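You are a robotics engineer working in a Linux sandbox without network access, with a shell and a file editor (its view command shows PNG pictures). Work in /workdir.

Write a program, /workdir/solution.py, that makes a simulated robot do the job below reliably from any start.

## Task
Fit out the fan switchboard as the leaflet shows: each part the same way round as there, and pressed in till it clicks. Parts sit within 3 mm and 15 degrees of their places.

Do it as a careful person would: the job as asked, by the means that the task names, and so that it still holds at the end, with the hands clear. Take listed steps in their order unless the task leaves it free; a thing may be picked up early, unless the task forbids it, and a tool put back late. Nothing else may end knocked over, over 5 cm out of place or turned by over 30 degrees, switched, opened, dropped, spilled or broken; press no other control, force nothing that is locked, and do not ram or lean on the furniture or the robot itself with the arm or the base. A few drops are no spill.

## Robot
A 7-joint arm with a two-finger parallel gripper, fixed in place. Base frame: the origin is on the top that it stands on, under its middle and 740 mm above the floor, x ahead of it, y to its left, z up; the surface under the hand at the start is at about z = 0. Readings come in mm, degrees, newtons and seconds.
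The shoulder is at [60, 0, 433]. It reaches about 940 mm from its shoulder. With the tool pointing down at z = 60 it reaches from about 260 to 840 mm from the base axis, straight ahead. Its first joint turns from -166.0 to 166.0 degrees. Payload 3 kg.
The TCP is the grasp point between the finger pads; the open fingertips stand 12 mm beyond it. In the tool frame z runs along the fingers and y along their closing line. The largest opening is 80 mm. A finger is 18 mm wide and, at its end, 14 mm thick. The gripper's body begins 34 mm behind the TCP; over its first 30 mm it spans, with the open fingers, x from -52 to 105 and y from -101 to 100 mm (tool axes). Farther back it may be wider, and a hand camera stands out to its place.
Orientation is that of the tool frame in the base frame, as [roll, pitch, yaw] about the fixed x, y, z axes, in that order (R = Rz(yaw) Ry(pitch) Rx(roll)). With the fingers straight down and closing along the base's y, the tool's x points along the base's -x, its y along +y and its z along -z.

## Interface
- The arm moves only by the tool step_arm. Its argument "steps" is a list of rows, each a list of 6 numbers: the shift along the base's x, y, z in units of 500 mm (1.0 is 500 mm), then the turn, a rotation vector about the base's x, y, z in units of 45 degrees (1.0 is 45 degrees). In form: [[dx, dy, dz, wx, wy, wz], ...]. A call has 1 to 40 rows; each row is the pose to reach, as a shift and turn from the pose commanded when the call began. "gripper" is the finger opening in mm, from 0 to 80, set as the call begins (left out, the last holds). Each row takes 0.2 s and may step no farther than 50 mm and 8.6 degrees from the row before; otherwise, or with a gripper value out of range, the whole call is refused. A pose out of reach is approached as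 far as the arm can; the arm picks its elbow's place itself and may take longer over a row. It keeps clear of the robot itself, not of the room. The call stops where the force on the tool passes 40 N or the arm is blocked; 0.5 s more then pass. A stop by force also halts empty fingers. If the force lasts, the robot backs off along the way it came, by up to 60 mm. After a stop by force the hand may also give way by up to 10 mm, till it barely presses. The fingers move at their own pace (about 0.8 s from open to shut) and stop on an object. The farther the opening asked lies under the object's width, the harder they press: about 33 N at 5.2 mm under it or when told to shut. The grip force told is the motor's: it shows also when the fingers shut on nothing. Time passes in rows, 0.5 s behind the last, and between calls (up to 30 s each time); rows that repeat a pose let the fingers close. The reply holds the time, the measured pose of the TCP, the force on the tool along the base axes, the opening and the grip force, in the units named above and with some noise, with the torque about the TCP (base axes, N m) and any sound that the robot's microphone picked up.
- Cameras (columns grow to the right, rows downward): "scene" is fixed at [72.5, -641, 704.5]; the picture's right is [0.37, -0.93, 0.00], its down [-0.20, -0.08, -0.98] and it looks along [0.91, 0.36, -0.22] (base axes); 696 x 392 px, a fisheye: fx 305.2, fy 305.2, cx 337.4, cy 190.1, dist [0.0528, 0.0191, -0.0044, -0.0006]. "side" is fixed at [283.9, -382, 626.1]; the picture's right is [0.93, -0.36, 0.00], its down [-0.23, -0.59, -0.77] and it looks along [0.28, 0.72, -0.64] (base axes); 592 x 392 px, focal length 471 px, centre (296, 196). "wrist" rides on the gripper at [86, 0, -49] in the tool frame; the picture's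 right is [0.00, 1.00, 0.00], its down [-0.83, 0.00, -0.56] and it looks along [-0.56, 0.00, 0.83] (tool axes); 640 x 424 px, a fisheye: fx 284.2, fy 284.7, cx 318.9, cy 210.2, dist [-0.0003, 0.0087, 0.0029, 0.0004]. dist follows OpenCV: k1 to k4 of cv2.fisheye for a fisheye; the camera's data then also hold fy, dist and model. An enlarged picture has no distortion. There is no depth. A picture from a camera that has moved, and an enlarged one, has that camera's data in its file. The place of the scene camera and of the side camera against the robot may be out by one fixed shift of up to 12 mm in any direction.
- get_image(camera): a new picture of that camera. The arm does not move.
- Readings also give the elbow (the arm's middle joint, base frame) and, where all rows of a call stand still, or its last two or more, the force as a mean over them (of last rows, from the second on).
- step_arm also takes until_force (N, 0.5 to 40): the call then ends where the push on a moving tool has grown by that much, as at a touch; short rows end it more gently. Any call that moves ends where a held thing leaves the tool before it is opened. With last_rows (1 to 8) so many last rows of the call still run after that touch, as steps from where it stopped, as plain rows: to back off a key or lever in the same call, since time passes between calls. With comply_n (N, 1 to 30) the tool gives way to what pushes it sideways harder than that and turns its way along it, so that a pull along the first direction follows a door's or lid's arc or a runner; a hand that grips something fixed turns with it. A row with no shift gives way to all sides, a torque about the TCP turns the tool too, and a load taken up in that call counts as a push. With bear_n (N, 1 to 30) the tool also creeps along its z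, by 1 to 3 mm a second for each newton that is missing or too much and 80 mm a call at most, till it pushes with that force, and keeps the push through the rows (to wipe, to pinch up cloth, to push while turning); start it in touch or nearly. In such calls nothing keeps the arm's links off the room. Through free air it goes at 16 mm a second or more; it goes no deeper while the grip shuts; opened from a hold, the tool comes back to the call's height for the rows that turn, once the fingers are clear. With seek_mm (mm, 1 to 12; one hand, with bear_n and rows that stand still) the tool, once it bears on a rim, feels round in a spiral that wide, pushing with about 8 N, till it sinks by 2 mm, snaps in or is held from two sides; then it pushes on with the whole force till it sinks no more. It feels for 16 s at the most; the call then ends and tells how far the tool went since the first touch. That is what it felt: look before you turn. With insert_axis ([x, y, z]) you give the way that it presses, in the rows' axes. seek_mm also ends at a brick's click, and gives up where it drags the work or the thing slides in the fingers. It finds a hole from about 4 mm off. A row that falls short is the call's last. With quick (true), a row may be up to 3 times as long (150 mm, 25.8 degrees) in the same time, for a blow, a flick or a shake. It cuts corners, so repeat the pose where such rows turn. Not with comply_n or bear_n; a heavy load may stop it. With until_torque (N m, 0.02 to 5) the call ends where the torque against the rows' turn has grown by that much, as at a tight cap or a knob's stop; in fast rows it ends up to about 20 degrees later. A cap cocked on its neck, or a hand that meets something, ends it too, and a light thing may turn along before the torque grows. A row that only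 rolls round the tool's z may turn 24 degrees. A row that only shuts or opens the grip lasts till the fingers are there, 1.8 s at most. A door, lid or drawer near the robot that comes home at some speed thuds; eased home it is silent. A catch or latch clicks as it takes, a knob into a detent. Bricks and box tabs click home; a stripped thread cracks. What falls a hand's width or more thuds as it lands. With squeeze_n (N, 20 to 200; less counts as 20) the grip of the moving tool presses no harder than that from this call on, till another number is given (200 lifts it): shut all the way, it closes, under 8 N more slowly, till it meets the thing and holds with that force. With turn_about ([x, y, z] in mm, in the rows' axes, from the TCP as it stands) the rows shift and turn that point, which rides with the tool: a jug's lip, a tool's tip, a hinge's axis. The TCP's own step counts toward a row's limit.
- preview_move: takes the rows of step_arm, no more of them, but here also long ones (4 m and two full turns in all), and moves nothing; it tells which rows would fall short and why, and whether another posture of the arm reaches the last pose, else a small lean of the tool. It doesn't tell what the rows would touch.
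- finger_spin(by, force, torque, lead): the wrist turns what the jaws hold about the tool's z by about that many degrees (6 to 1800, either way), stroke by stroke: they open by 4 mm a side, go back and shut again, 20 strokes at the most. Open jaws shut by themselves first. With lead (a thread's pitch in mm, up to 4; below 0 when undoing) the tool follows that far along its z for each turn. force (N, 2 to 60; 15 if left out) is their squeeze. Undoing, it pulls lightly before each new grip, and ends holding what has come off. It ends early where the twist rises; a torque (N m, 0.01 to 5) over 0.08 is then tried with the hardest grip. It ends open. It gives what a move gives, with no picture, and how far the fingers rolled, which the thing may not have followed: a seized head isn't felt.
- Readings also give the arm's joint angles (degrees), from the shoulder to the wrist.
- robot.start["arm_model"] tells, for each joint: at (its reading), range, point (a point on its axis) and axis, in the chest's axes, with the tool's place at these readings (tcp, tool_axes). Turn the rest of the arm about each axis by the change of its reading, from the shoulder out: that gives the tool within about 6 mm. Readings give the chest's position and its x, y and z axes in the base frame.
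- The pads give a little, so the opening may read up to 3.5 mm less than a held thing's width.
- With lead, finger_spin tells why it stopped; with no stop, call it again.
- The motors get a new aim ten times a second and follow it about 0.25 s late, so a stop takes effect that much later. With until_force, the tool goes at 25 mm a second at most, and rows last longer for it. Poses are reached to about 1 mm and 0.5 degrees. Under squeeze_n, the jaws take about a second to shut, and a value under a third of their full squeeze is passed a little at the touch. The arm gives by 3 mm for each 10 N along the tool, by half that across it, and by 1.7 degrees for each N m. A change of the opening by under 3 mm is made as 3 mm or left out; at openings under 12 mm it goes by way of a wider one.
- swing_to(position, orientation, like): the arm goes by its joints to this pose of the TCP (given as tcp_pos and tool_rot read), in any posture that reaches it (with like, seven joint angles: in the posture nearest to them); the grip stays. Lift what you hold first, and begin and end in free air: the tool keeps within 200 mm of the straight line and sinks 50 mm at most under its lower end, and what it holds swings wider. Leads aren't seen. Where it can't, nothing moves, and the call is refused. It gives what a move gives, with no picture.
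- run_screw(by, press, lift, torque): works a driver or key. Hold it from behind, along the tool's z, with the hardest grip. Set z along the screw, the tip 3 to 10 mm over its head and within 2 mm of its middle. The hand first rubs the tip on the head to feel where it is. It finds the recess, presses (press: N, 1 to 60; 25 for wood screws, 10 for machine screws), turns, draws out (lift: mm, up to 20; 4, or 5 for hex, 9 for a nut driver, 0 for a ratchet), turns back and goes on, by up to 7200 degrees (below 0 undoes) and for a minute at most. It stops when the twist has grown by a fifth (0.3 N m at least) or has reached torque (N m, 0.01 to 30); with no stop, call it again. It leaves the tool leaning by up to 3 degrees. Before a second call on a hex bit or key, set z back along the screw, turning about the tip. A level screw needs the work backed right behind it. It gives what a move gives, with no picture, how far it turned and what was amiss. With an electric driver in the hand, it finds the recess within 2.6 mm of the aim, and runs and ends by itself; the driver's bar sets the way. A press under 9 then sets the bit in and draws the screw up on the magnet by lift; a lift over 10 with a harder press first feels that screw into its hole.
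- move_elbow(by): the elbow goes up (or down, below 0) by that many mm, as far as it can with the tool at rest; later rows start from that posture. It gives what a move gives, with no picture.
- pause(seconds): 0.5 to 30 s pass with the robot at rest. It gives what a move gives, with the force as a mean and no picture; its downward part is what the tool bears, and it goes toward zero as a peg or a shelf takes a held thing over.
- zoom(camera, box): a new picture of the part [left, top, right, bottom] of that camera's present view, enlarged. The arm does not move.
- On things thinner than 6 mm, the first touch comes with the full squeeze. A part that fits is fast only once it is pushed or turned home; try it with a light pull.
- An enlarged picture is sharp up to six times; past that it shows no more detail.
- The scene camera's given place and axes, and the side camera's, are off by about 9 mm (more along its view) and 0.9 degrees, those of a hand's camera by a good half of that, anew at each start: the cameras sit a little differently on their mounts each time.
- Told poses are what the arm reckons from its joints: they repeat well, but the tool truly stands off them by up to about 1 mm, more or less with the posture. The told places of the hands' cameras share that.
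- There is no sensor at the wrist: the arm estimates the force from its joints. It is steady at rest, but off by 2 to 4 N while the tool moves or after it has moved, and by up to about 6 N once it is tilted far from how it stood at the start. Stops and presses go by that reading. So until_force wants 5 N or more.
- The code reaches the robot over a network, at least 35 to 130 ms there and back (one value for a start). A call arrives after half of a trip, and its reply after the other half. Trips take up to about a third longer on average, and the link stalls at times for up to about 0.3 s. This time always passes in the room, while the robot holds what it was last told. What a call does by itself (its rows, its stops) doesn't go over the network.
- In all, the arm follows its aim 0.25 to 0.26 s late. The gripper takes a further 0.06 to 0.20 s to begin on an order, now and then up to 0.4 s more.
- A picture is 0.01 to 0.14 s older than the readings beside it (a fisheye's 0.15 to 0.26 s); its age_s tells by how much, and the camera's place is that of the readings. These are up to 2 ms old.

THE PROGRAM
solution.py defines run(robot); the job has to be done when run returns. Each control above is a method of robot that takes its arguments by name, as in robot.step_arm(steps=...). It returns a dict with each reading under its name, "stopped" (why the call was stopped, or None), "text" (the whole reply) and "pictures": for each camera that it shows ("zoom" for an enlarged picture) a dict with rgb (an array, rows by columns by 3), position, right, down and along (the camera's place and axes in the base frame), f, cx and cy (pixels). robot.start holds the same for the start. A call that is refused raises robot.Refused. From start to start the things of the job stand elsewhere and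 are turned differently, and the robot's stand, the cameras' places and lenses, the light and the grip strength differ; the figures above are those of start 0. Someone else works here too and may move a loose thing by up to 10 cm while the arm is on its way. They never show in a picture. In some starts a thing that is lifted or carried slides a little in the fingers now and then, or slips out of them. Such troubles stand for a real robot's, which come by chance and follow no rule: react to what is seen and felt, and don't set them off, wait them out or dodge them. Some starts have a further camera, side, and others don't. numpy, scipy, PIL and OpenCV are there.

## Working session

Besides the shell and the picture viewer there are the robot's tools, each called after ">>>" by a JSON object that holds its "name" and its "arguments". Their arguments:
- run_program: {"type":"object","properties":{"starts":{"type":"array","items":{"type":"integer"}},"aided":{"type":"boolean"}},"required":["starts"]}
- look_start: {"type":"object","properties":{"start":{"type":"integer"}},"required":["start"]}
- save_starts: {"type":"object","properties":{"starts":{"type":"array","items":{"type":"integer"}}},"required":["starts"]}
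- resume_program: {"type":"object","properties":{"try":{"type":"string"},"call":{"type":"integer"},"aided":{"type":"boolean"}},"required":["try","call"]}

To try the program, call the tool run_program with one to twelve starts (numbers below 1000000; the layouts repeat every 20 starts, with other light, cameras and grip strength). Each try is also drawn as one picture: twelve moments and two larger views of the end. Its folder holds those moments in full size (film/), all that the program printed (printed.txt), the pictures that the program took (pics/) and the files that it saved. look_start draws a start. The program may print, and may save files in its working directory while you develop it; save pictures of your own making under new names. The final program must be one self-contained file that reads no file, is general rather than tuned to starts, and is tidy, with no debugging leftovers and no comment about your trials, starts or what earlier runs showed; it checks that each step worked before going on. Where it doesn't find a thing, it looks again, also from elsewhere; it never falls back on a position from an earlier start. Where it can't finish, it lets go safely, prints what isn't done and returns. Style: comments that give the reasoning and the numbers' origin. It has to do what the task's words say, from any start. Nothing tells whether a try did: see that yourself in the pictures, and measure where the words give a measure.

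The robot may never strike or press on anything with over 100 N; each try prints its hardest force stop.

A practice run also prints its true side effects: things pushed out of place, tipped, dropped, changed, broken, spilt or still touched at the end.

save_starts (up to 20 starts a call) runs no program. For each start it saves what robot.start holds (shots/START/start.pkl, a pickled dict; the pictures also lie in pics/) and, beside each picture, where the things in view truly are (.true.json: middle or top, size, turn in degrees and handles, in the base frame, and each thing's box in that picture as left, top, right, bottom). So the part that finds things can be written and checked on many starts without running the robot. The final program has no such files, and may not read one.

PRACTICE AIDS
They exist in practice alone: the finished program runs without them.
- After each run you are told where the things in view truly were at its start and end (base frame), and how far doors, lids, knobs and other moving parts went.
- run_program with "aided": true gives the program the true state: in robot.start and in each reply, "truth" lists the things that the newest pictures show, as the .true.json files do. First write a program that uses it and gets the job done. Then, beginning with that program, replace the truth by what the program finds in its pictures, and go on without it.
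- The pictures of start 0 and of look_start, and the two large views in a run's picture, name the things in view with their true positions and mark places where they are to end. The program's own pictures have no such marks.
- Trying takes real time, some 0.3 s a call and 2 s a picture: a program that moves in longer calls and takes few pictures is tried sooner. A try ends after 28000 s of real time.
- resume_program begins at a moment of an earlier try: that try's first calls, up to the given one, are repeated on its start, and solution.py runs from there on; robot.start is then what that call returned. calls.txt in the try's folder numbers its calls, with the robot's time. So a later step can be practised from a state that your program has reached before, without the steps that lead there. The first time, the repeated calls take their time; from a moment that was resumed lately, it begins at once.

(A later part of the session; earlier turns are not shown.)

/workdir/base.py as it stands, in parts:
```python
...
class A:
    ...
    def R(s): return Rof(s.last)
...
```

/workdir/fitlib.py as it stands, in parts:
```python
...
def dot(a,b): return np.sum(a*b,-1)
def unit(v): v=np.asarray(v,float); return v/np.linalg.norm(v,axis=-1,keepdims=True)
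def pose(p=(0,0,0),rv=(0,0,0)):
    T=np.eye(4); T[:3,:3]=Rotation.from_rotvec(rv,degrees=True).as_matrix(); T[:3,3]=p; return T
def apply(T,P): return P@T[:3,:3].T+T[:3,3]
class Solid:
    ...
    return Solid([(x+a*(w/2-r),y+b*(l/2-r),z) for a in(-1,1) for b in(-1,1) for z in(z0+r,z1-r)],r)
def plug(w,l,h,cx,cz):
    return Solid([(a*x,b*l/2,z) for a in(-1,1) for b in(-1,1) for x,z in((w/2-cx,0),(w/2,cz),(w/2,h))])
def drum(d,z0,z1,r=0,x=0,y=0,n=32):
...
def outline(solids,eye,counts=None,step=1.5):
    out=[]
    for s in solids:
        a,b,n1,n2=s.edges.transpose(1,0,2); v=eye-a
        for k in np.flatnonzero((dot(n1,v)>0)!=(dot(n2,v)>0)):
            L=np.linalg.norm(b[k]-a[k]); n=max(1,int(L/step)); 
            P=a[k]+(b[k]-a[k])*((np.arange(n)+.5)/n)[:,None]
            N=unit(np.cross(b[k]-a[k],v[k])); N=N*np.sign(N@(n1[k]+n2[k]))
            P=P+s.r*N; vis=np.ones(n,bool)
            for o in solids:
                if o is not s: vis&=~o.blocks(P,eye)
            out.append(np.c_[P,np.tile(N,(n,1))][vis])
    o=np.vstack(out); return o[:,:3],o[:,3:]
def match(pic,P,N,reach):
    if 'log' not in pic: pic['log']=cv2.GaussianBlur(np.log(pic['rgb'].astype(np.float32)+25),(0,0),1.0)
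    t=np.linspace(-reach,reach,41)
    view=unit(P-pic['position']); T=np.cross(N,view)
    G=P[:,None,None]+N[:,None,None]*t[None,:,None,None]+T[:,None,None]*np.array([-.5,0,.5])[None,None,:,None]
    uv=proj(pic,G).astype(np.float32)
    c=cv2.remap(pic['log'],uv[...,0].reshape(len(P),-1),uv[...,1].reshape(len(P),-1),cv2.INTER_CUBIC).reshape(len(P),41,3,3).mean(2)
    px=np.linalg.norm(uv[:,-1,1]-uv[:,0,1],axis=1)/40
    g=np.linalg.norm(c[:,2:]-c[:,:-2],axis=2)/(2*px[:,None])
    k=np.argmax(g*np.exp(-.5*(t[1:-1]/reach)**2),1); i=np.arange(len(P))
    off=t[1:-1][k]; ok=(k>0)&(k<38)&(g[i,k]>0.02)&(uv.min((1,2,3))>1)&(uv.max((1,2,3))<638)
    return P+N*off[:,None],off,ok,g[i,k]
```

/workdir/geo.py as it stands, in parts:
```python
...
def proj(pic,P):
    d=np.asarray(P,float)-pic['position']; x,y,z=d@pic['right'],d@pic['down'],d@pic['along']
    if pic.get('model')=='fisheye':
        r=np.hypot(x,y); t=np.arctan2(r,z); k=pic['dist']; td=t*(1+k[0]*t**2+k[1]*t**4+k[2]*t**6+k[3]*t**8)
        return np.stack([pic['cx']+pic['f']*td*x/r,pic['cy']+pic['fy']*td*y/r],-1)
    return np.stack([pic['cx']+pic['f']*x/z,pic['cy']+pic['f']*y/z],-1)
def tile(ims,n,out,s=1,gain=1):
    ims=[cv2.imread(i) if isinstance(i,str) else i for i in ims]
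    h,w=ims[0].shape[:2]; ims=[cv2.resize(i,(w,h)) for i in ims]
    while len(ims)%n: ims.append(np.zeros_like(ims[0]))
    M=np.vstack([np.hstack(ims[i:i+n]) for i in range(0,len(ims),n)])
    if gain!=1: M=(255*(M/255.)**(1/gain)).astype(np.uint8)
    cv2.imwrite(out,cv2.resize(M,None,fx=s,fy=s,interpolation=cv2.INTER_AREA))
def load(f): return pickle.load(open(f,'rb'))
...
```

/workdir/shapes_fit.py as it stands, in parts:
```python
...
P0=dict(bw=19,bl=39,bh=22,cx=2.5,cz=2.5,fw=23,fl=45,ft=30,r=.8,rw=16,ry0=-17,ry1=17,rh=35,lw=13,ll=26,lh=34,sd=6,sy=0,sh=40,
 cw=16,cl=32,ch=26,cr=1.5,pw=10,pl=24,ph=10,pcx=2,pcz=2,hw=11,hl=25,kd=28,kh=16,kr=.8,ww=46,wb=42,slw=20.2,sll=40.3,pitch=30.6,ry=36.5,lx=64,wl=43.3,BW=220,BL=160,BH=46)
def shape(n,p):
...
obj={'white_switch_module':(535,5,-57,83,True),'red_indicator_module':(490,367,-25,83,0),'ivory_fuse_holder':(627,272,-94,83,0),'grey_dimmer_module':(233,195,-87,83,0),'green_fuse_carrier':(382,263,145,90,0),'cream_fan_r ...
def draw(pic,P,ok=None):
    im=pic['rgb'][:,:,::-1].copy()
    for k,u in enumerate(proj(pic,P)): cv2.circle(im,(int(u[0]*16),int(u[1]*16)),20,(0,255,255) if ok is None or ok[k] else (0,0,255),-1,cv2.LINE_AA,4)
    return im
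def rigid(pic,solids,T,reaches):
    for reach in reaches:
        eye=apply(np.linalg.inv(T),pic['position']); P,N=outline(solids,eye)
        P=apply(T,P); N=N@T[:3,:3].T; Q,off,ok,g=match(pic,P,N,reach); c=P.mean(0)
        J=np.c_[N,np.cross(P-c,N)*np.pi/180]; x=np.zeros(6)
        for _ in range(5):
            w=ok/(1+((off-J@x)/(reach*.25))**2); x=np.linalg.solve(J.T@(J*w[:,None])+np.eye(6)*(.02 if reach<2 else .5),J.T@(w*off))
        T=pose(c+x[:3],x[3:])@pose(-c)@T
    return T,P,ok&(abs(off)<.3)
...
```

View /workdir/v/a.png

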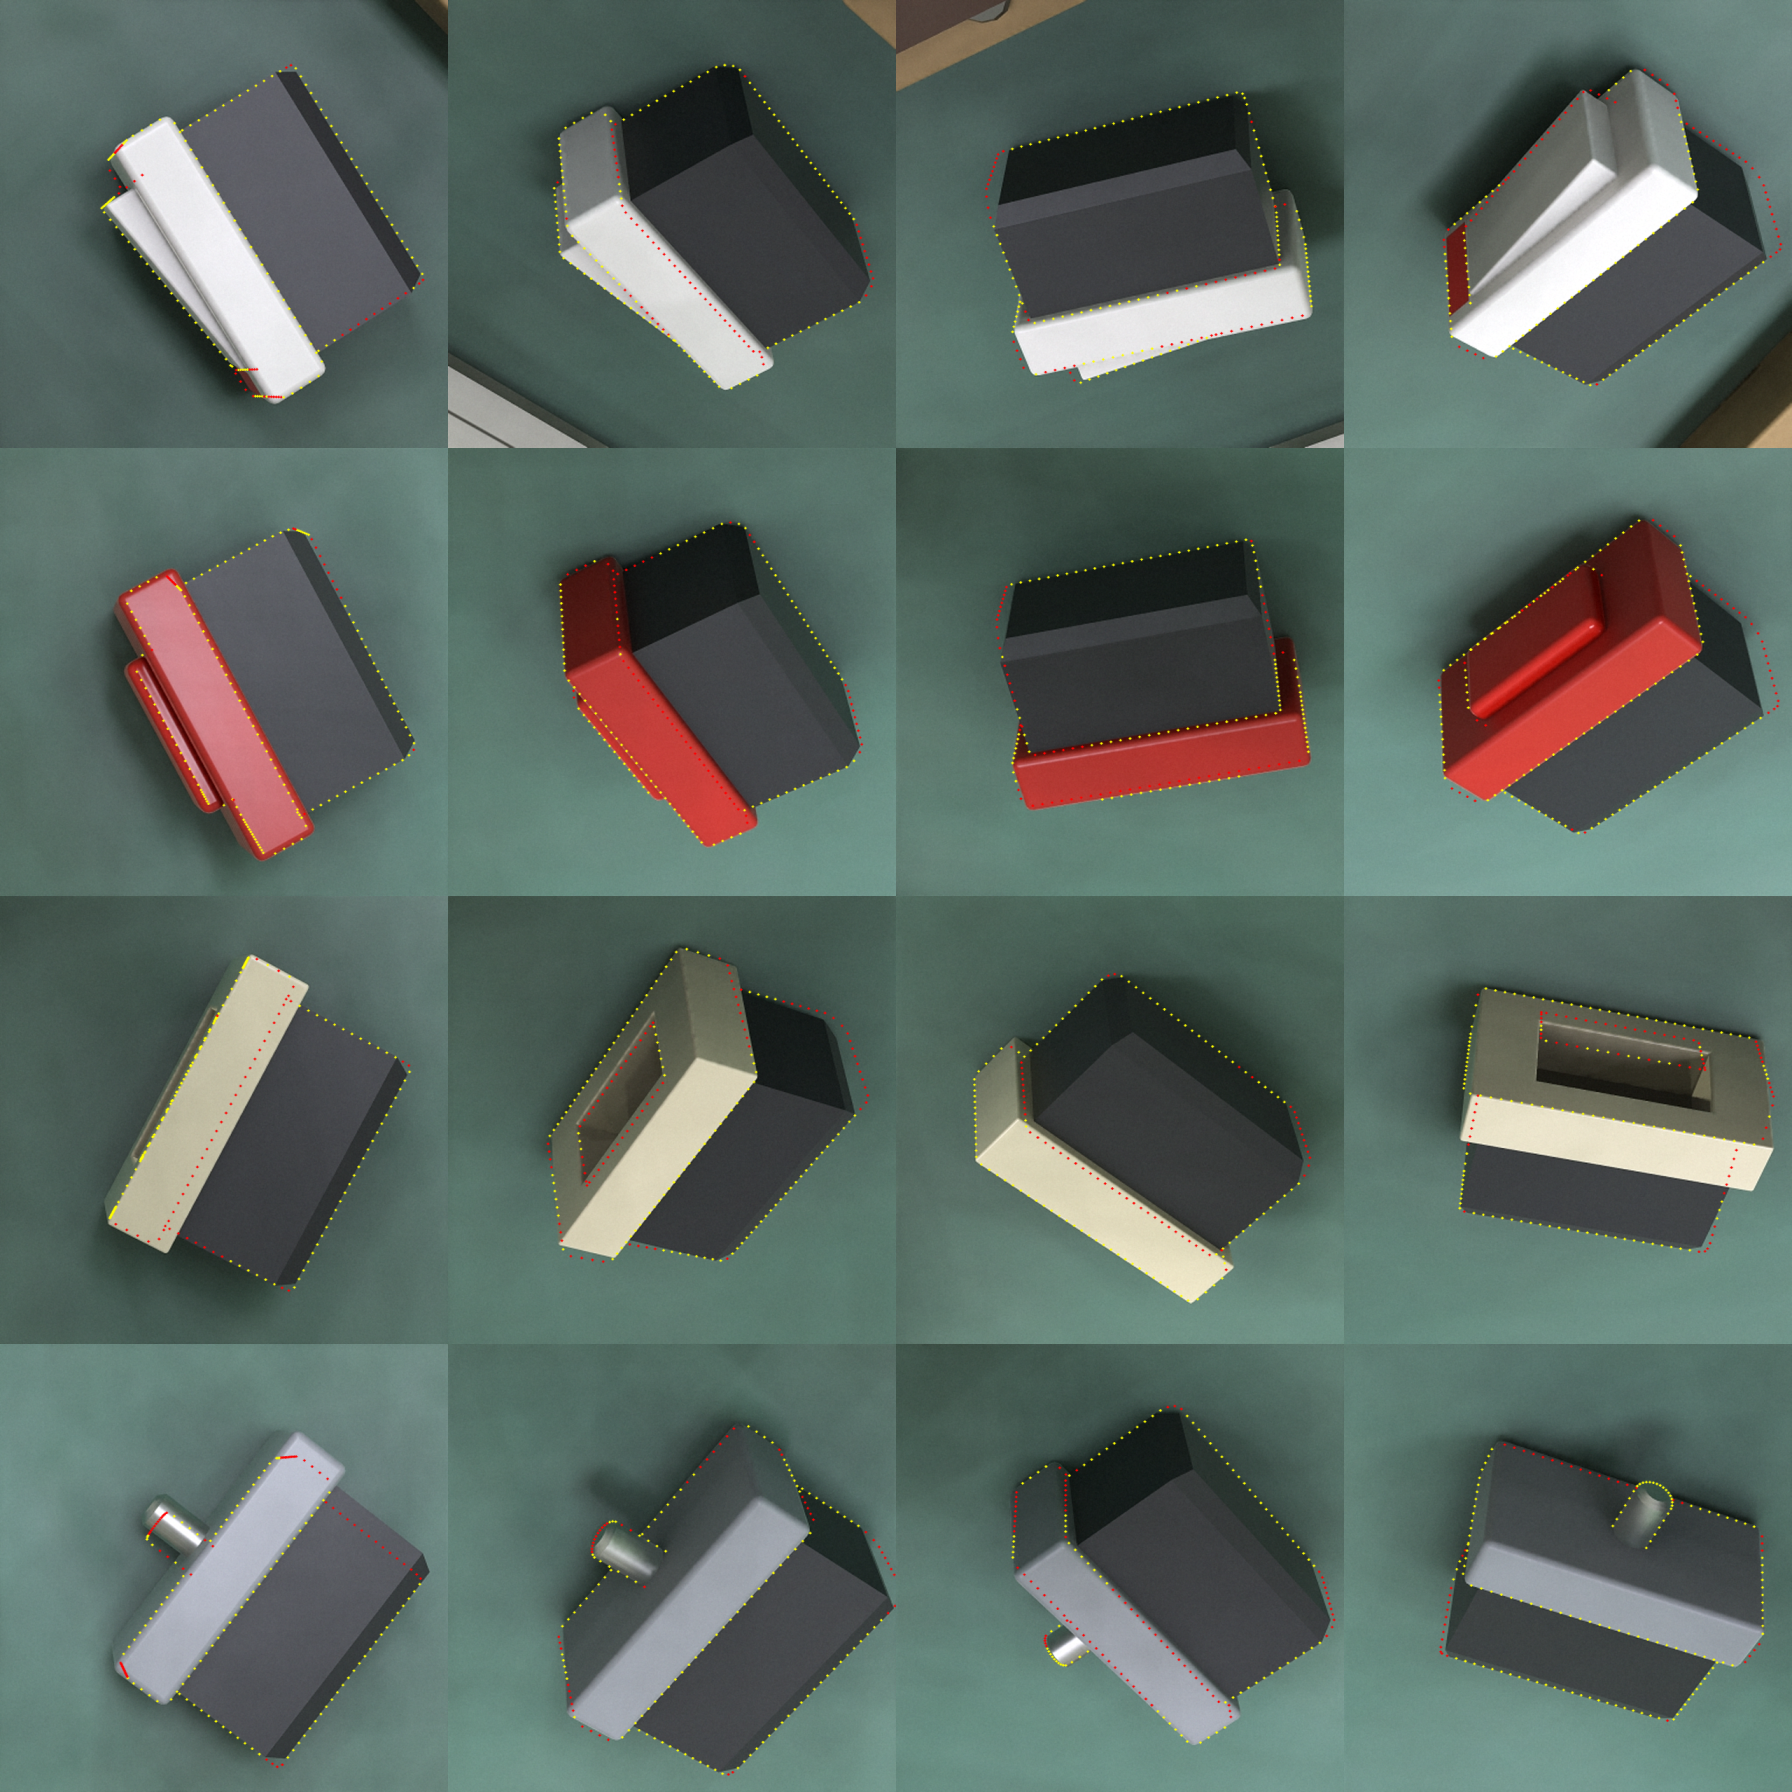

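```bash
cd /workdir; python3 - <<'E'
import re
s=open('fitlib.py').read()
s=s.replace("""def plug(w,l,h,cx,cz):
    return Solid([(a*x,b*l/2,z) for a in(-1,1) for b in(-1,1) for x,z in((w/2-cx,0),(w/2,cz),(w/2,h))])""",
"""def plug(w,l,h,cx,cz):
    return Solid([(a*(w/2-c),b*(l/2-c),z) for a in(-1,1) for b in(-1,1) for c,z in((cx,0),(0,cz),(0,h))])""")
s=s.replace("""        for k in np.flatnonzero((dot(n1,v)>0)!=(dot(n2,v)>0)):""","""        f1,f2=dot(n1,v)>0,dot(n2,v)>0
        for k in np.flatnonzero((f1!=f2)|(f1&(dot(n1,n2)<.85)&(s.r<.4))):""")
s=s.replace("N=N*np.sign(N@(n1[k]+n2[k]))","N=N*(1 if N@(n1[k]+n2[k])>0 else -1)")
s=s.replace("n=max(1,int(L/step)); ","L*=np.linalg.norm(np.cross(unit(b[k]-a[k]),unit(v[k]))); n=max(1,int(L/step)); ")
s=s.replace("k=np.argmax(g*np.exp(-.5*(t[1:-1]/reach)**2),1)","pk=np.zeros(g.shape,bool); pk[:,1:-1]=(g[:,1:-1]>=g[:,2:])&(g[:,1:-1]>=g[:,:-2]); k=np.argmax(pk*np.sqrt(g)*np.exp(-1.5*(t[1:-1]/reach)**2),1)")
open('fitlib.py','w').write(s)
s=open('shapes_fit.py').read()
s=s[:s.index('def rigid')]+'''
import copy
pics={(n,k):load(d+f'{n}{k}.pkl') for n in obj for k in range(4)}
def corrected(rec,c):
    p=dict(rec['pic']); R=rec['R']; D=R@Rotation.from_rotvec(c[3:],degrees=True).as_matrix()@R.T
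    p['position']=p['position']+R@c[:3]
    for k in('right','down','along'): p[k]=D@p[k]
    return p
def Tof(n,v):
    x,y,yaw,tl,fl=obj[n]
    h={'white_switch_module':35,'red_indicator_module':34,'ivory_fuse_holder':30,'grey_dimmer_module':40,'green_fuse_carrier':26}.get(n,0)
    return pose((x+v[0],y+v[1],(11 if tl==83 else 8 if tl else 0)+v[2]),(0,0,yaw+v[3]))@pose(rv=(0,tl+v[4],0))@pose((0,0,-h/2),(0,0,180 if fl else 0))
for r in pics.values(): r['pic']['log']=cv2.GaussianBlur(np.log(r['pic']['rgb'].astype(np.float32)+25),(0,0),1.0)
def solve(names,keys,cam,V,P,reach,freecam):
    # linearised: every matched point keeps its edge index through small parameter changes
    cols=[('cam',i) for i in range(6) if freecam]+[('v',n,i) for n in names for i in range(5)]+[('p',k) for k in keys]+[('e',n,k,i) for n in names for k in range(4) for i in range(3)]
    Js=[];rs=[];ims=[]
    for n in names:
        sh=shape(n,P); shd={}
        for key in keys: P2=dict(P); P2[key]+=.01; shd[key]=shape(n,P2)
        for k in range(4):
            rec=pics[n,k]; pic=corrected(rec,cam); T=Tof(n,V[n]); eye=apply(np.linalg.inv(T),pic['position'])
            Pm,Nm=outline(sh,eye); Pw=apply(T,Pm); N=Nm@T[:3,:3].T
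            Q,off,ok,g=match(pic,Pw,N,reach); ims.append(draw(pic,Pw,ok&(abs(off)<.2)))
            J=np.zeros((len(Pw),len(cols)))
            from scipy.spatial import cKDTree
            for j,c in enumerate(cols):
                if c[0]=='cam':
                    ax=rec['R'][:,c[1]%3]; J[:,j]=-N@ax if c[1]<3 else -dot(N,np.cross(ax,Pw-pic['position']))*np.pi/180
                elif c[0]=='v' and c[1]==n:
                    v=V[n].copy(); v[c[2]]+=.01; J[:,j]=dot(N,apply(Tof(n,v),Pm)-Pw)/.01
                elif c[0]=='e' and c[1:3]==(n,k): J[:,j]=N[:,c[3]]
                elif c[0]=='p':
                    P2,N2=outline(shd[c[1]],eye); dd,ii=cKDTree(np.c_[P2,N2*3]).query(np.c_[Pm,Nm*3]); J[:,j]=np.where(dd<.8,dot(Nm,P2[ii]-Pm)/.01,0).clip(-3,3)
            Js.append(J[ok]); rs.append(off[ok])
    J=np.vstack(Js); r=np.concatenate(rs); x=np.zeros(len(cols))
    pri=np.array([2 if c[0]=='e' else (300 if c[0]=='v' and c[2]in(2,4) and obj[c[1]][3]!=83 else .05) for c in cols])
    for _ in range(8):
        w=1/(1+((r-J@x)/(reach*.2))**2); x=np.linalg.solve(J.T@(J*w[:,None])+np.diag(pri),J.T@(w*r))
    for c,v in zip(cols,x):
        if c[0]=='cam': cam[c[1]]+=v
        if c[0]=='v': V[c[1]][c[2]]+=v
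        if c[0]=='p': P[c[1]]+=np.clip(v,-.7,.7)
    print('reach',reach,'med',np.median(abs(r-J@x)).round(3),'view errs',np.array([v for c,v in zip(cols,x) if c[0]=='e']).std().round(2))
    return ims
cam=np.zeros(6); V={n:np.zeros(5) for n in obj}; P=dict(P0); P.update(cx=2,cz=3,pcx=1.5,pcz=2.2,hw=10.5,hl=25)
B=['fan_switchboard']
for reach in(8,6,4,3,2): solve(B,[],cam,V,P,reach,True)
for reach in(1.5,1,1): solve(B,['slw','sll','pitch','ry','lx','wl'],cam,V,P,reach,True)
print(cam.round(2),V[B[0]].round(2),{k:round(P[k],2) for k in['slw','sll','pitch','ry','lx','wl']})
names=[n for n in obj if n not in B]
for reach in(2,1.5): solve(names,[],cam,V,P,reach,False)
keys='bw bl bh cx cz fw fl rw ry0 ry1 rh lw ll lh sd sy sh cw cl pw pl ph pcx pcz hw hl kd kh ww wb'.split()
for reach in(1.5,1.2,1,.7,.6): ims=solve(names,keys,cam,V,P,reach,False)
print({k:round(float(P[k]),2) for k in keys}); print({n:V[n].round(2) for n in V})
tile(ims[:16],4,'v/a.png',.7); tile(ims[16:],4,'v/b.png',.7)
'''
open('shapes_fit.py','w').write(s)
E
time python3 shapes_fit.py
```

```text
reach 8 med 0.204 view errs 0.51
reach 6 med 0.157 view errs 0.51
reach 4 med 0.144 view errs 0.44
reach 3 med 0.14 view errs 0.42
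reach 2 med 0.139 view errs 0.41
reach 1.5 med 0.119 view errs 0.38
reach 1 med 0.107 view errs 0.3
reach 1 med 0.106 view errs 0.29
[ 0.7  -5.21  0.73  0.02 -0.08 -0.16] [-1.59 -0.67 -0.03 -0.19  0.13] {'slw': np.float64(19.97), 'sll': np.float64(40.52), 'pitch': np.float64(30.58), 'ry': np.float64(36.74), 'lx': np.float64(64.18), 'wl': np.float64(43.39)}
reach 2 med 0.332 view errs 0.35
reach 1.5 med 0.3 view errs 0.29
reach 1.5 med 0.14 view errs 0.25
reach 1.2 med 0.112 view errs 0.23
reach 1 med 0.095 view errs 0.22
reach 0.7 med 0.077 view errs 0.17
reach 0.6 med 0.068 view errs 0.14
{'bw': 19.71, 'bl': 40.08, 'bh': 20.38, 'cx': 1.12, 'cz': 2.5, 'fw': 24.19, 'fl': 46.27, 'rw': 16.41, 'ry0': -17.4, 'ry1': 16.74, 'rh': 35.54, 'lw': 14.42, 'll': 26.42, 'lh': 33.71, 'sd': 6.02, 'sy': -0.11, 'sh': 39.32, 'cw': 16.87, 'cl': 31.5, 'pw': 12.45, 'pl': 26.74, 'ph': 9.72, 'pcx': 1.74, 'pcz': 2.22, 'hw': 12.32, 'hl': 27.1, 'kd': 28.19, 'kh': 14.09, 'ww': 47.4, 'wb': 42.56}
{'white_switch_module': array([-1.32, -0.13,  1.07, -0.26,  0.77]), 'red_indicator_module': array([-1.02, -0.34,  0.68,  0.29,  0.59]), 'ivory_fuse_holder': array([-2.05, -0.14,  0.81, -0.4 , -0.29]), 'grey_dimmer_module': array([-0.83, -0.93,  1.73, -0.45,  0.39]), 'green_fuse_carrier': array([-1.51, -0.94,  0.03, -0.14,  0.01]), 'cream_fan_regulator': array([-0.84, -1.  ,  0.05, -0.05, -0.  ]), 'blue_regulator_knob': array([ 0.51, -0.04,  0.  ,  0.89, -0.  ]), 'fan_switchboard': array([-1.59, -0.67, -0.03, -0.19,  0.13])}
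real	0m25.704s
user	0m27.101s
sys	0m0.560s
```

View /workdir/v/a.png

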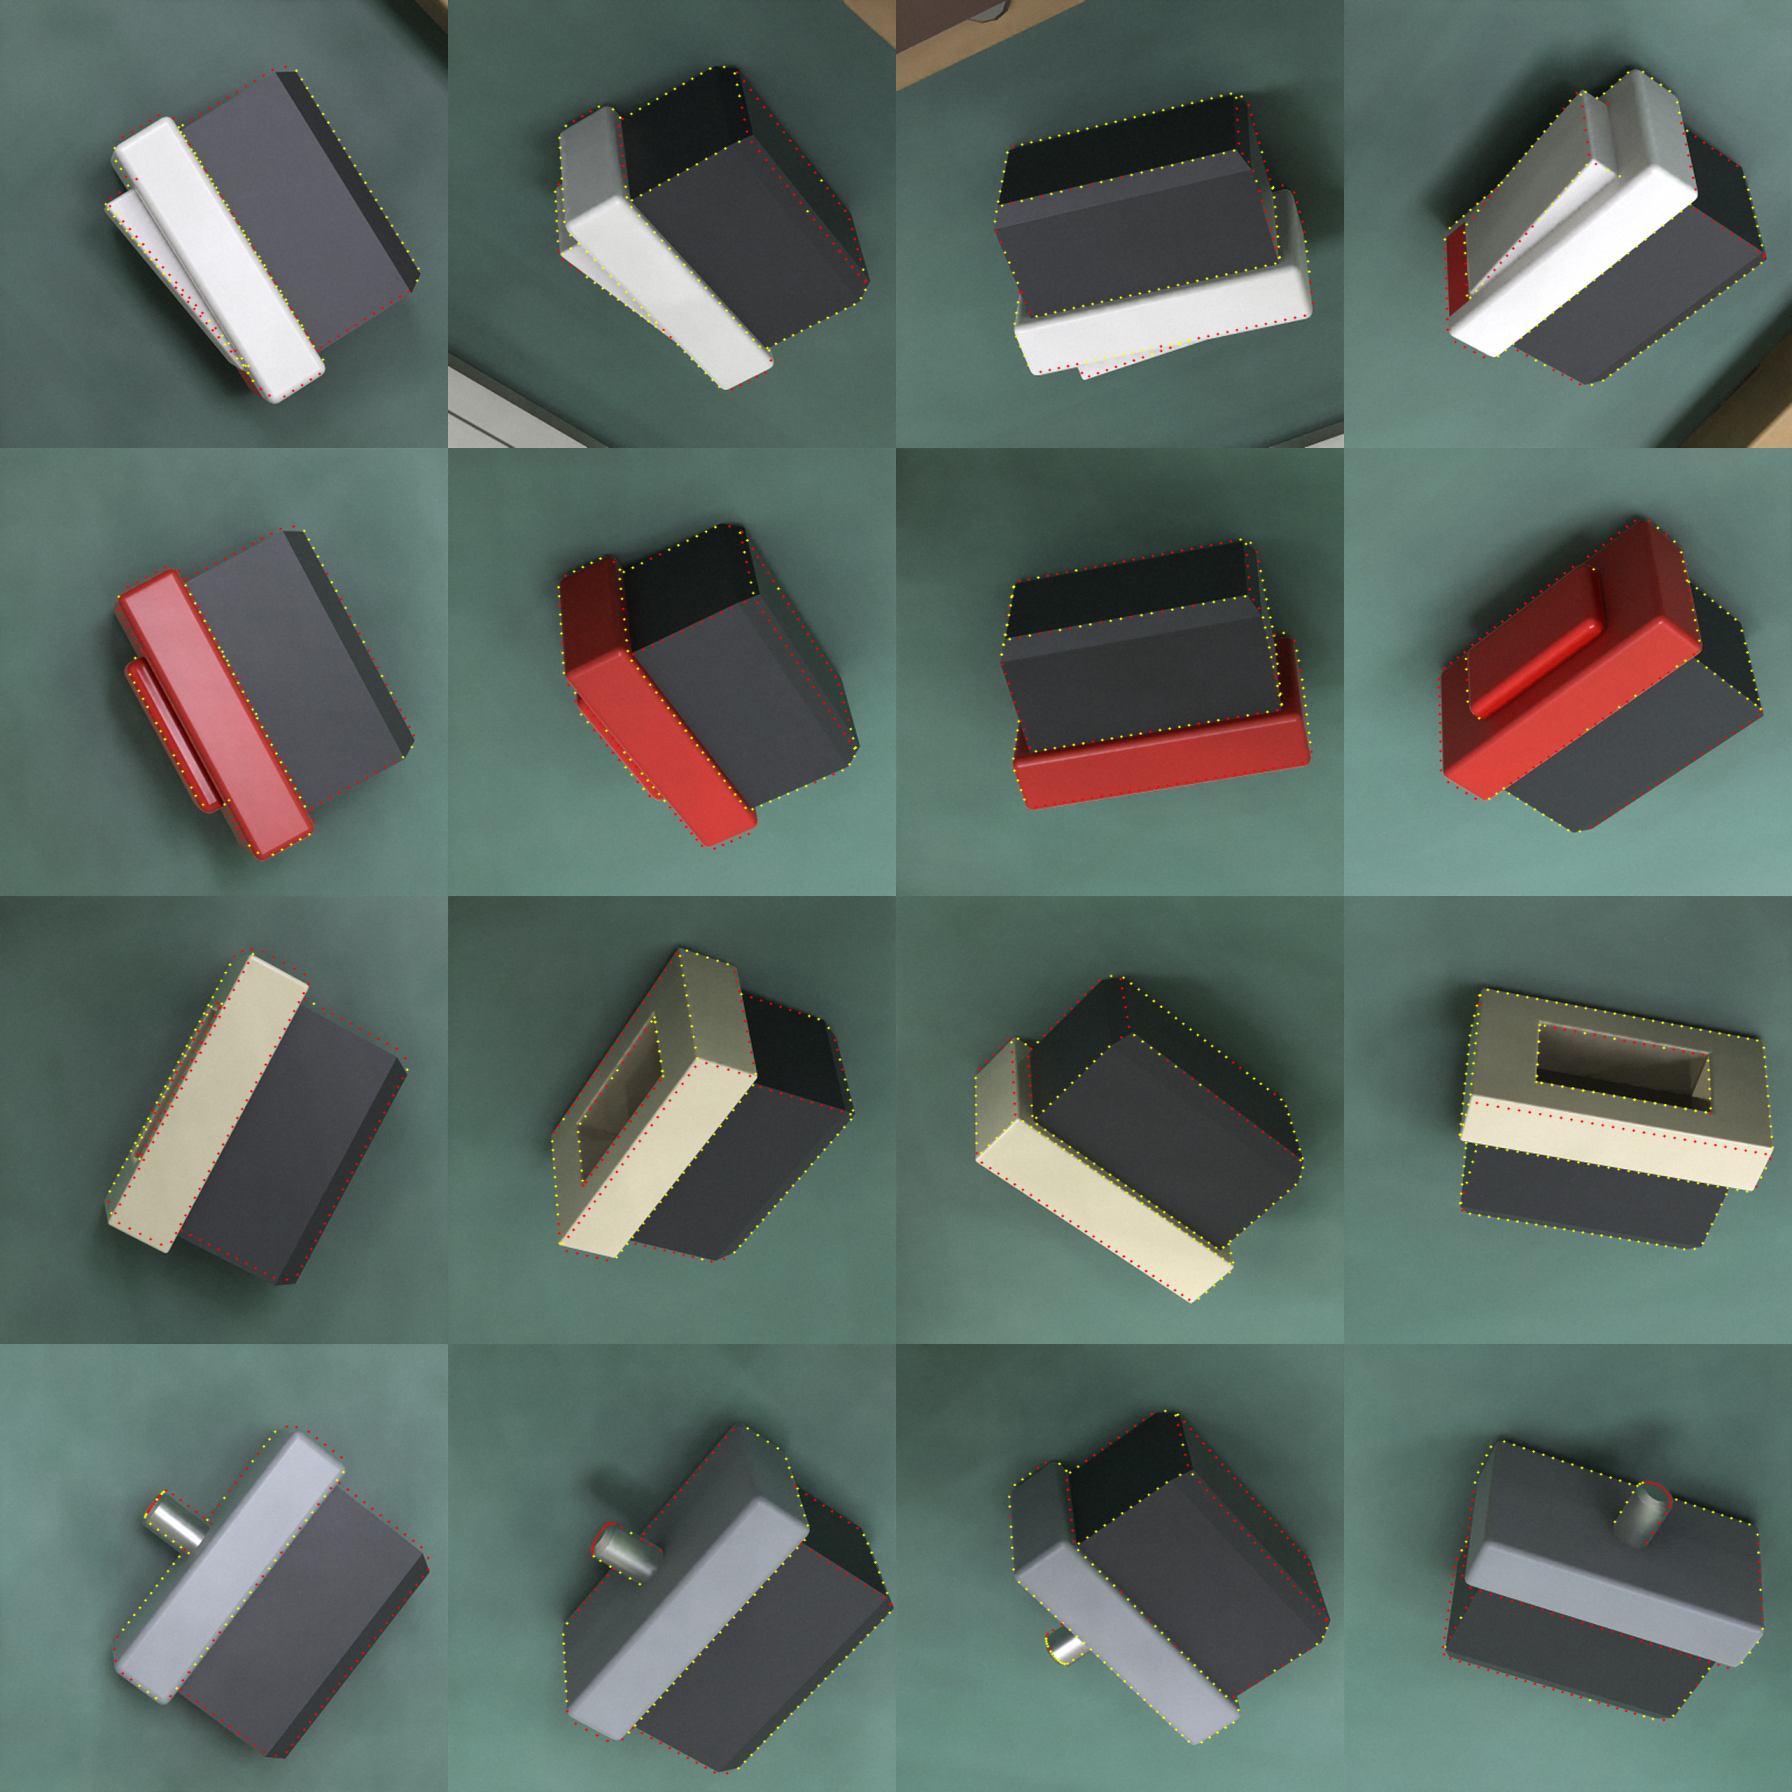

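```bash
cd /workdir; python3 - <<'E'
s=open('fitlib.py').read()
s=s.replace("g=np.linalg.norm(c[:,2:]-c[:,:-2],axis=2)/(2*px[:,None])","g=np.linalg.norm(c[:,2:]-c[:,:-2],axis=2)/(2*px[:,None])/(c.mean((1,2))[:,None]+25)")
open('fitlib.py','w').write(s)
s=open('shapes_fit.py').read()
s=s.replace("np.log(r['pic']['rgb'].astype(np.float32)+25)","r['pic']['rgb'].astype(np.float32)")
s=s.replace("pic=corrected(rec,cam);","pic=corrected(rec,cam); pic['position']=pic['position']-EE[n,k];")
s=s.replace("def solve(","EE={k:np.zeros(3) for k in pics}\ndef solve(")
s=s.replace("J.T@(w*r))","J.T@(w*r)-pri*np.array([EE[c[1],c[2]][c[3]] if c[0]=='e' else 0 for c in cols]))")
s=s.replace("        if c[0]=='cam': cam[c[1]]+=v","        if c[0]=='e': EE[c[1],c[2]][c[3]]+=v\n        if c[0]=='cam': cam[c[1]]+=v")
s=s.replace("np.array([v for c,v in zip(cols,x) if c[0]=='e']).std().round(2)","np.array([EE[n,k] for n in names for k in range(4)]).std().round(2)")
s=s.replace("for reach in(1.5,1.2,1,.7,.6)","P.update(bh=21,cx=1.8,cz=2.5,pw=11.5,pl=26,hw=12,hl=27,kh=15)\nfor reach in(1.5,1.2,1,.8,.7,.6,.5)").replace("keys='bw","keys='ft bw")
open('shapes_fit.py','w').write(s)
E
time python3 shapes_fit.py
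```

```text
reach 8 med 0.202 view errs 0.52
reach 6 med 0.144 view errs 0.52
reach 4 med 0.168 view errs 0.48
reach 3 med 0.147 view errs 0.44
reach 2 med 0.115 view errs 0.44
reach 1.5 med 0.11 view errs 0.43
reach 1 med 0.077 view errs 0.43
reach 1 med 0.078 view errs 0.43
[ 0.95 -4.93  0.9   0.03 -0.14 -0.08] [-1.55 -0.59 -0.03 -0.29  0.12] {'slw': np.float64(20.02), 'sll': np.float64(40.52), 'pitch': np.float64(30.59), 'ry': np.float64(36.73), 'lx': np.float64(64.2), 'wl': np.float64(43.53)}
reach 2 med 0.332 view errs 0.35
reach 1.5 med 0.294 view errs 0.35
reach 1.5 med 0.087 view errs 0.26
reach 1.2 med 0.056 view errs 0.25
reach 1 med 0.05 view errs 0.24
reach 0.8 med 0.043 view errs 0.23
reach 0.7 med 0.038 view errs 0.23
reach 0.6 med 0.034 view errs 0.23
reach 0.5 med 0.037 view errs 0.22
{'ft': 30.81, 'bw': 19.61, 'bl': 40.11, 'bh': 20.58, 'cx': 1.55, 'cz': 3.03, 'fw': 23.42, 'fl': 46.11, 'rw': 16.28, 'ry0': -17.0, 'ry1': 16.88, 'rh': 36.1, 'lw': 13.88, 'll': 26.33, 'lh': 34.46, 'sd': 6.17, 'sy': 0.02, 'sh': 39.89, 'cw': 16.7, 'cl': 32.55, 'pw': 13.4, 'pl': 26.79, 'ph': 9.79, 'pcx': 1.27, 'pcz': 2.36, 'hw': 13.16, 'hl': 27.21, 'kd': 27.8, 'kh': 14.6, 'ww': 47.16, 'wb': 42.12}
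{'white_switch_module': array([-1.45,  0.25,  0.97, -0.34,  0.46]), 'red_indicator_module': array([-1.46, -0.14,  0.63,  0.14,  0.42]), 'ivory_fuse_holder': array([-1.73,  0.32,  0.55, -0.5 ,  0.16]), 'grey_dimmer_module': array([-0.74, -0.33,  1.37, -0.48,  0.53]), 'green_fuse_carrier': array([-1.76, -1.2 ,  0.04, -0.25,  0.01]), 'cream_fan_regulator': array([-0.78, -0.61,  0.05, -0.16,  0.  ]), 'blue_regulator_knob': array([ 0.36,  0.07,  0.01,  0.81, -0.  ]), 'fan_switchboard': array([-1.55, -0.59, -0.03, -0.29,  0.12])}
real	0m28.539s
user	0m30.293s
sys	0m0.444s
```

View /workdir/v/a.png

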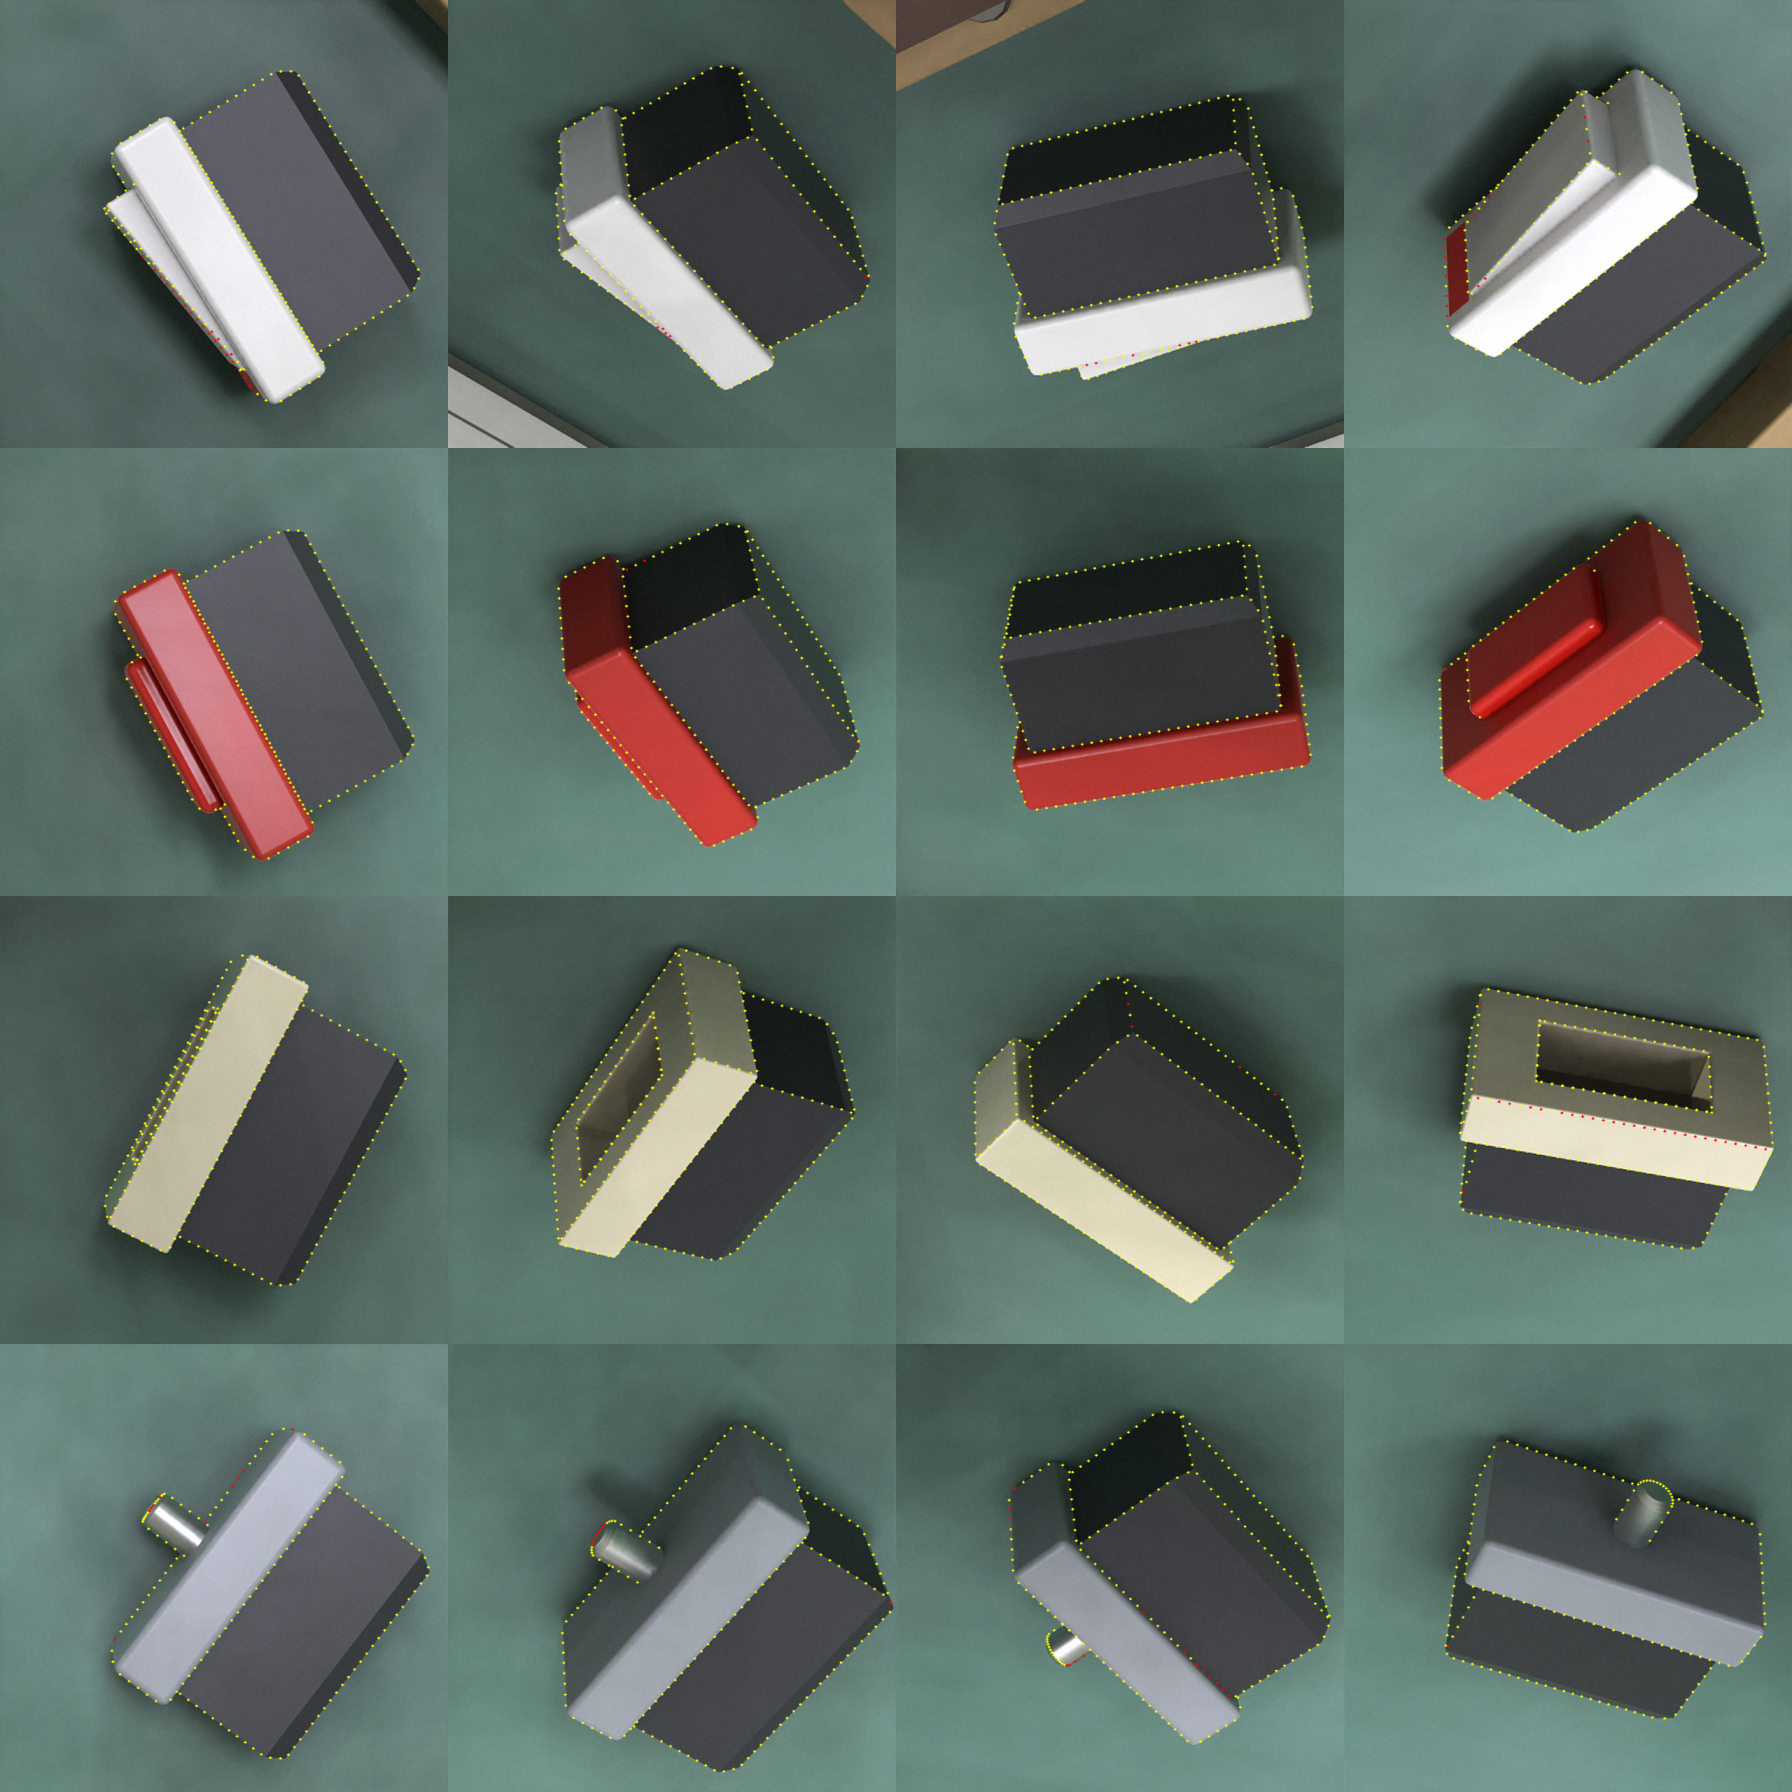

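```bash
cd /workdir; cat > zchk.py <<'E'
from geo import *
d='runs/003_start8/'
a=load(d+'lf.pkl')['pic']
def rays(p):
    u,v=np.meshgrid(np.arange(640.),np.arange(640.)); 
    return p['position']+((u-p['cx'])/p['f'])[...,None]*p['right']+((v-p['cy'])/p['f'])[...,None]*p['down']+p['along']
for n in ('lf_z0','lf_z2','lf_z3','lf_z6','lf_z7','lf_z5'):
    b=load(d+n+'.pkl')['pic']; uv=proj(a,rays(b)-b['position']+a['position']).astype(np.float32)
    w=cv2.remap(cv2.cvtColor(a['rgb'],7),uv[...,0],uv[...,1],cv2.INTER_CUBIC).astype(np.float32)
    g=cv2.GaussianBlur(cv2.cvtColor(b['rgb'],7).astype(np.float32),(0,0),b['f']/284*.7)
    cc,M=cv2.findTransformECC(g,w,np.eye(2,3,dtype=np.float32),cv2.MOTION_AFFINE)
    print(n,b['f'],round(cc,3),M.round(4).tolist(),(M@[320,320,1]-320).round(2))
for n in('white_switch_module0','fan_switchboard0'):
    p=load('runs/005_start5/'+n+'.pkl')['pic']; print({k:v for k,v in p.items() if k!='rgb'})
E
python3 zchk.py
sed -i "s/solve(B,\['slw','sll','pitch','ry','lx','wl'\]/solve(B,['slw','sll','pitch','ry','lx','wl','BW','BL']/; s/for k in\['slw','sll','pitch','ry','lx','wl'\]/for k in['slw','sll','pitch','ry','lx','wl','BW','BL']/; s/BH=46/BH=44/" shapes_fit.py; python3 shapes_fit.py | grep -v ^reach
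```

```text
lf_z0 334.6 0.977 [[0.9995999932289124, -9.999999747378752e-05, -0.18369999527931213], [0.00039999998989515007, 0.9965999722480774, 0.5414000153541565]] [-0.36 -0.42]
lf_z2 1363.3 0.988 [[1.0003999471664429, 0.0006000000284984708, -2.9428000450134277], [-0.0006000000284984708, 0.9991999864578247, -2.4474000930786133]] [-2.65 -2.88]
lf_z3 1314.1 0.99 [[1.0010000467300415, 0.0010000000474974513, -3.0950000286102295], [0.0003000000142492354, 1.0, -2.663300037384033]] [-2.45 -2.54]
lf_z6 1454.0 0.988 [[0.9993000030517578, 9.999999747378752e-05, -2.680299997329712], [-0.0013000000035390258, 0.9987999796867371, -2.1410000324249268]] [-2.87 -2.91]
lf_z7 1406.5 0.989 [[1.000599980354309, 0.0008999999845400453, -3.0841000080108643], [0.0003000000142492354, 1.0024000406265259, -4.179800033569336]] [-2.59 -3.31]
lf_z5 1175.9 0.989 [[1.0017000436782837, 0.0017999999690800905, -3.291300058364868], [0.0003000000142492354, 1.0012999773025513, -2.5346999168395996]] [-2.19 -2.02]
{'position': array([524.8,   4.2, 250.4]), 'right': array([-0.0139,  0.9999,  0.0015]), 'down': array([0.9993, 0.0138, 0.0365]), 'along': array([ 0.0364,  0.002 , -0.9994]), 'f': 2133.0, 'cx': 318.9, 'cy': 321.2, 'age_s': 0.156}
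{'position': array([470.4, 149.1, 322.6]), 'right': array([-0.3007,  0.9537,  0.0014]), 'down': array([0.953 , 0.3004, 0.0393]), 'along': array([ 0.0372,  0.0132, -0.9993]), 'f': 600.4, 'cx': 319.6, 'cy': 320.4, 'age_s': 0.155}
[ 0.24 -5.38  2.73  0.08 -0.03 -0.31] [-1.67 -0.65 -0.   -0.03  0.02] {'slw': np.float64(20.01), 'sll': np.float64(40.42), 'pitch': np.float64(30.56), 'ry': np.float64(36.66), 'lx': np.float64(64.14), 'wl': np.float64(43.47), 'BW': np.float64(219.98), 'BL': np.float64(159.1)}
{'ft': 30.65, 'bw': 19.55, 'bl': 39.92, 'bh': 20.5, 'cx': 1.54, 'cz': 3.04, 'fw': 23.41, 'fl': 45.74, 'rw': 16.18, 'ry0': -17.05, 'ry1': 16.83, 'rh': 35.93, 'lw': 13.88, 'll': 26.29, 'lh': 34.28, 'sd': 6.24, 'sy': -0.02, 'sh': 39.04, 'cw': 15.67, 'cl': 32.35, 'pw': 12.37, 'pl': 26.63, 'ph': 9.78, 'pcx': 1.19, 'pcz': 2.56, 'hw': 13.12, 'hl': 27.11, 'kd': 27.62, 'kh': 15.07, 'ww': 45.84, 'wb': 43.1}
{'white_switch_module': array([-1.68,  0.12, -0.23, -0.11,  0.39]), 'red_indicator_module': array([-1.57, -0.39, -0.58,  0.36,  0.38]), 'ivory_fuse_holder': array([-1.98,  0.05, -0.59, -0.28,  0.09]), 'grey_dimmer_module': array([-0.93, -0.7 ,  0.14, -0.26,  0.44]), 'green_fuse_carrier': array([-2.11, -1.49, -0.02,  0.01,  0.02]), 'cream_fan_regulator': array([ 0.49, -2.09,  0.01,  0.09, -0.  ]), 'blue_regulator_knob': array([-0.97, -0.44,  0.  ,  0.44, -0.  ]), 'fan_switchboard': array([-1.67, -0.65, -0.  , -0.03,  0.02])}
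```

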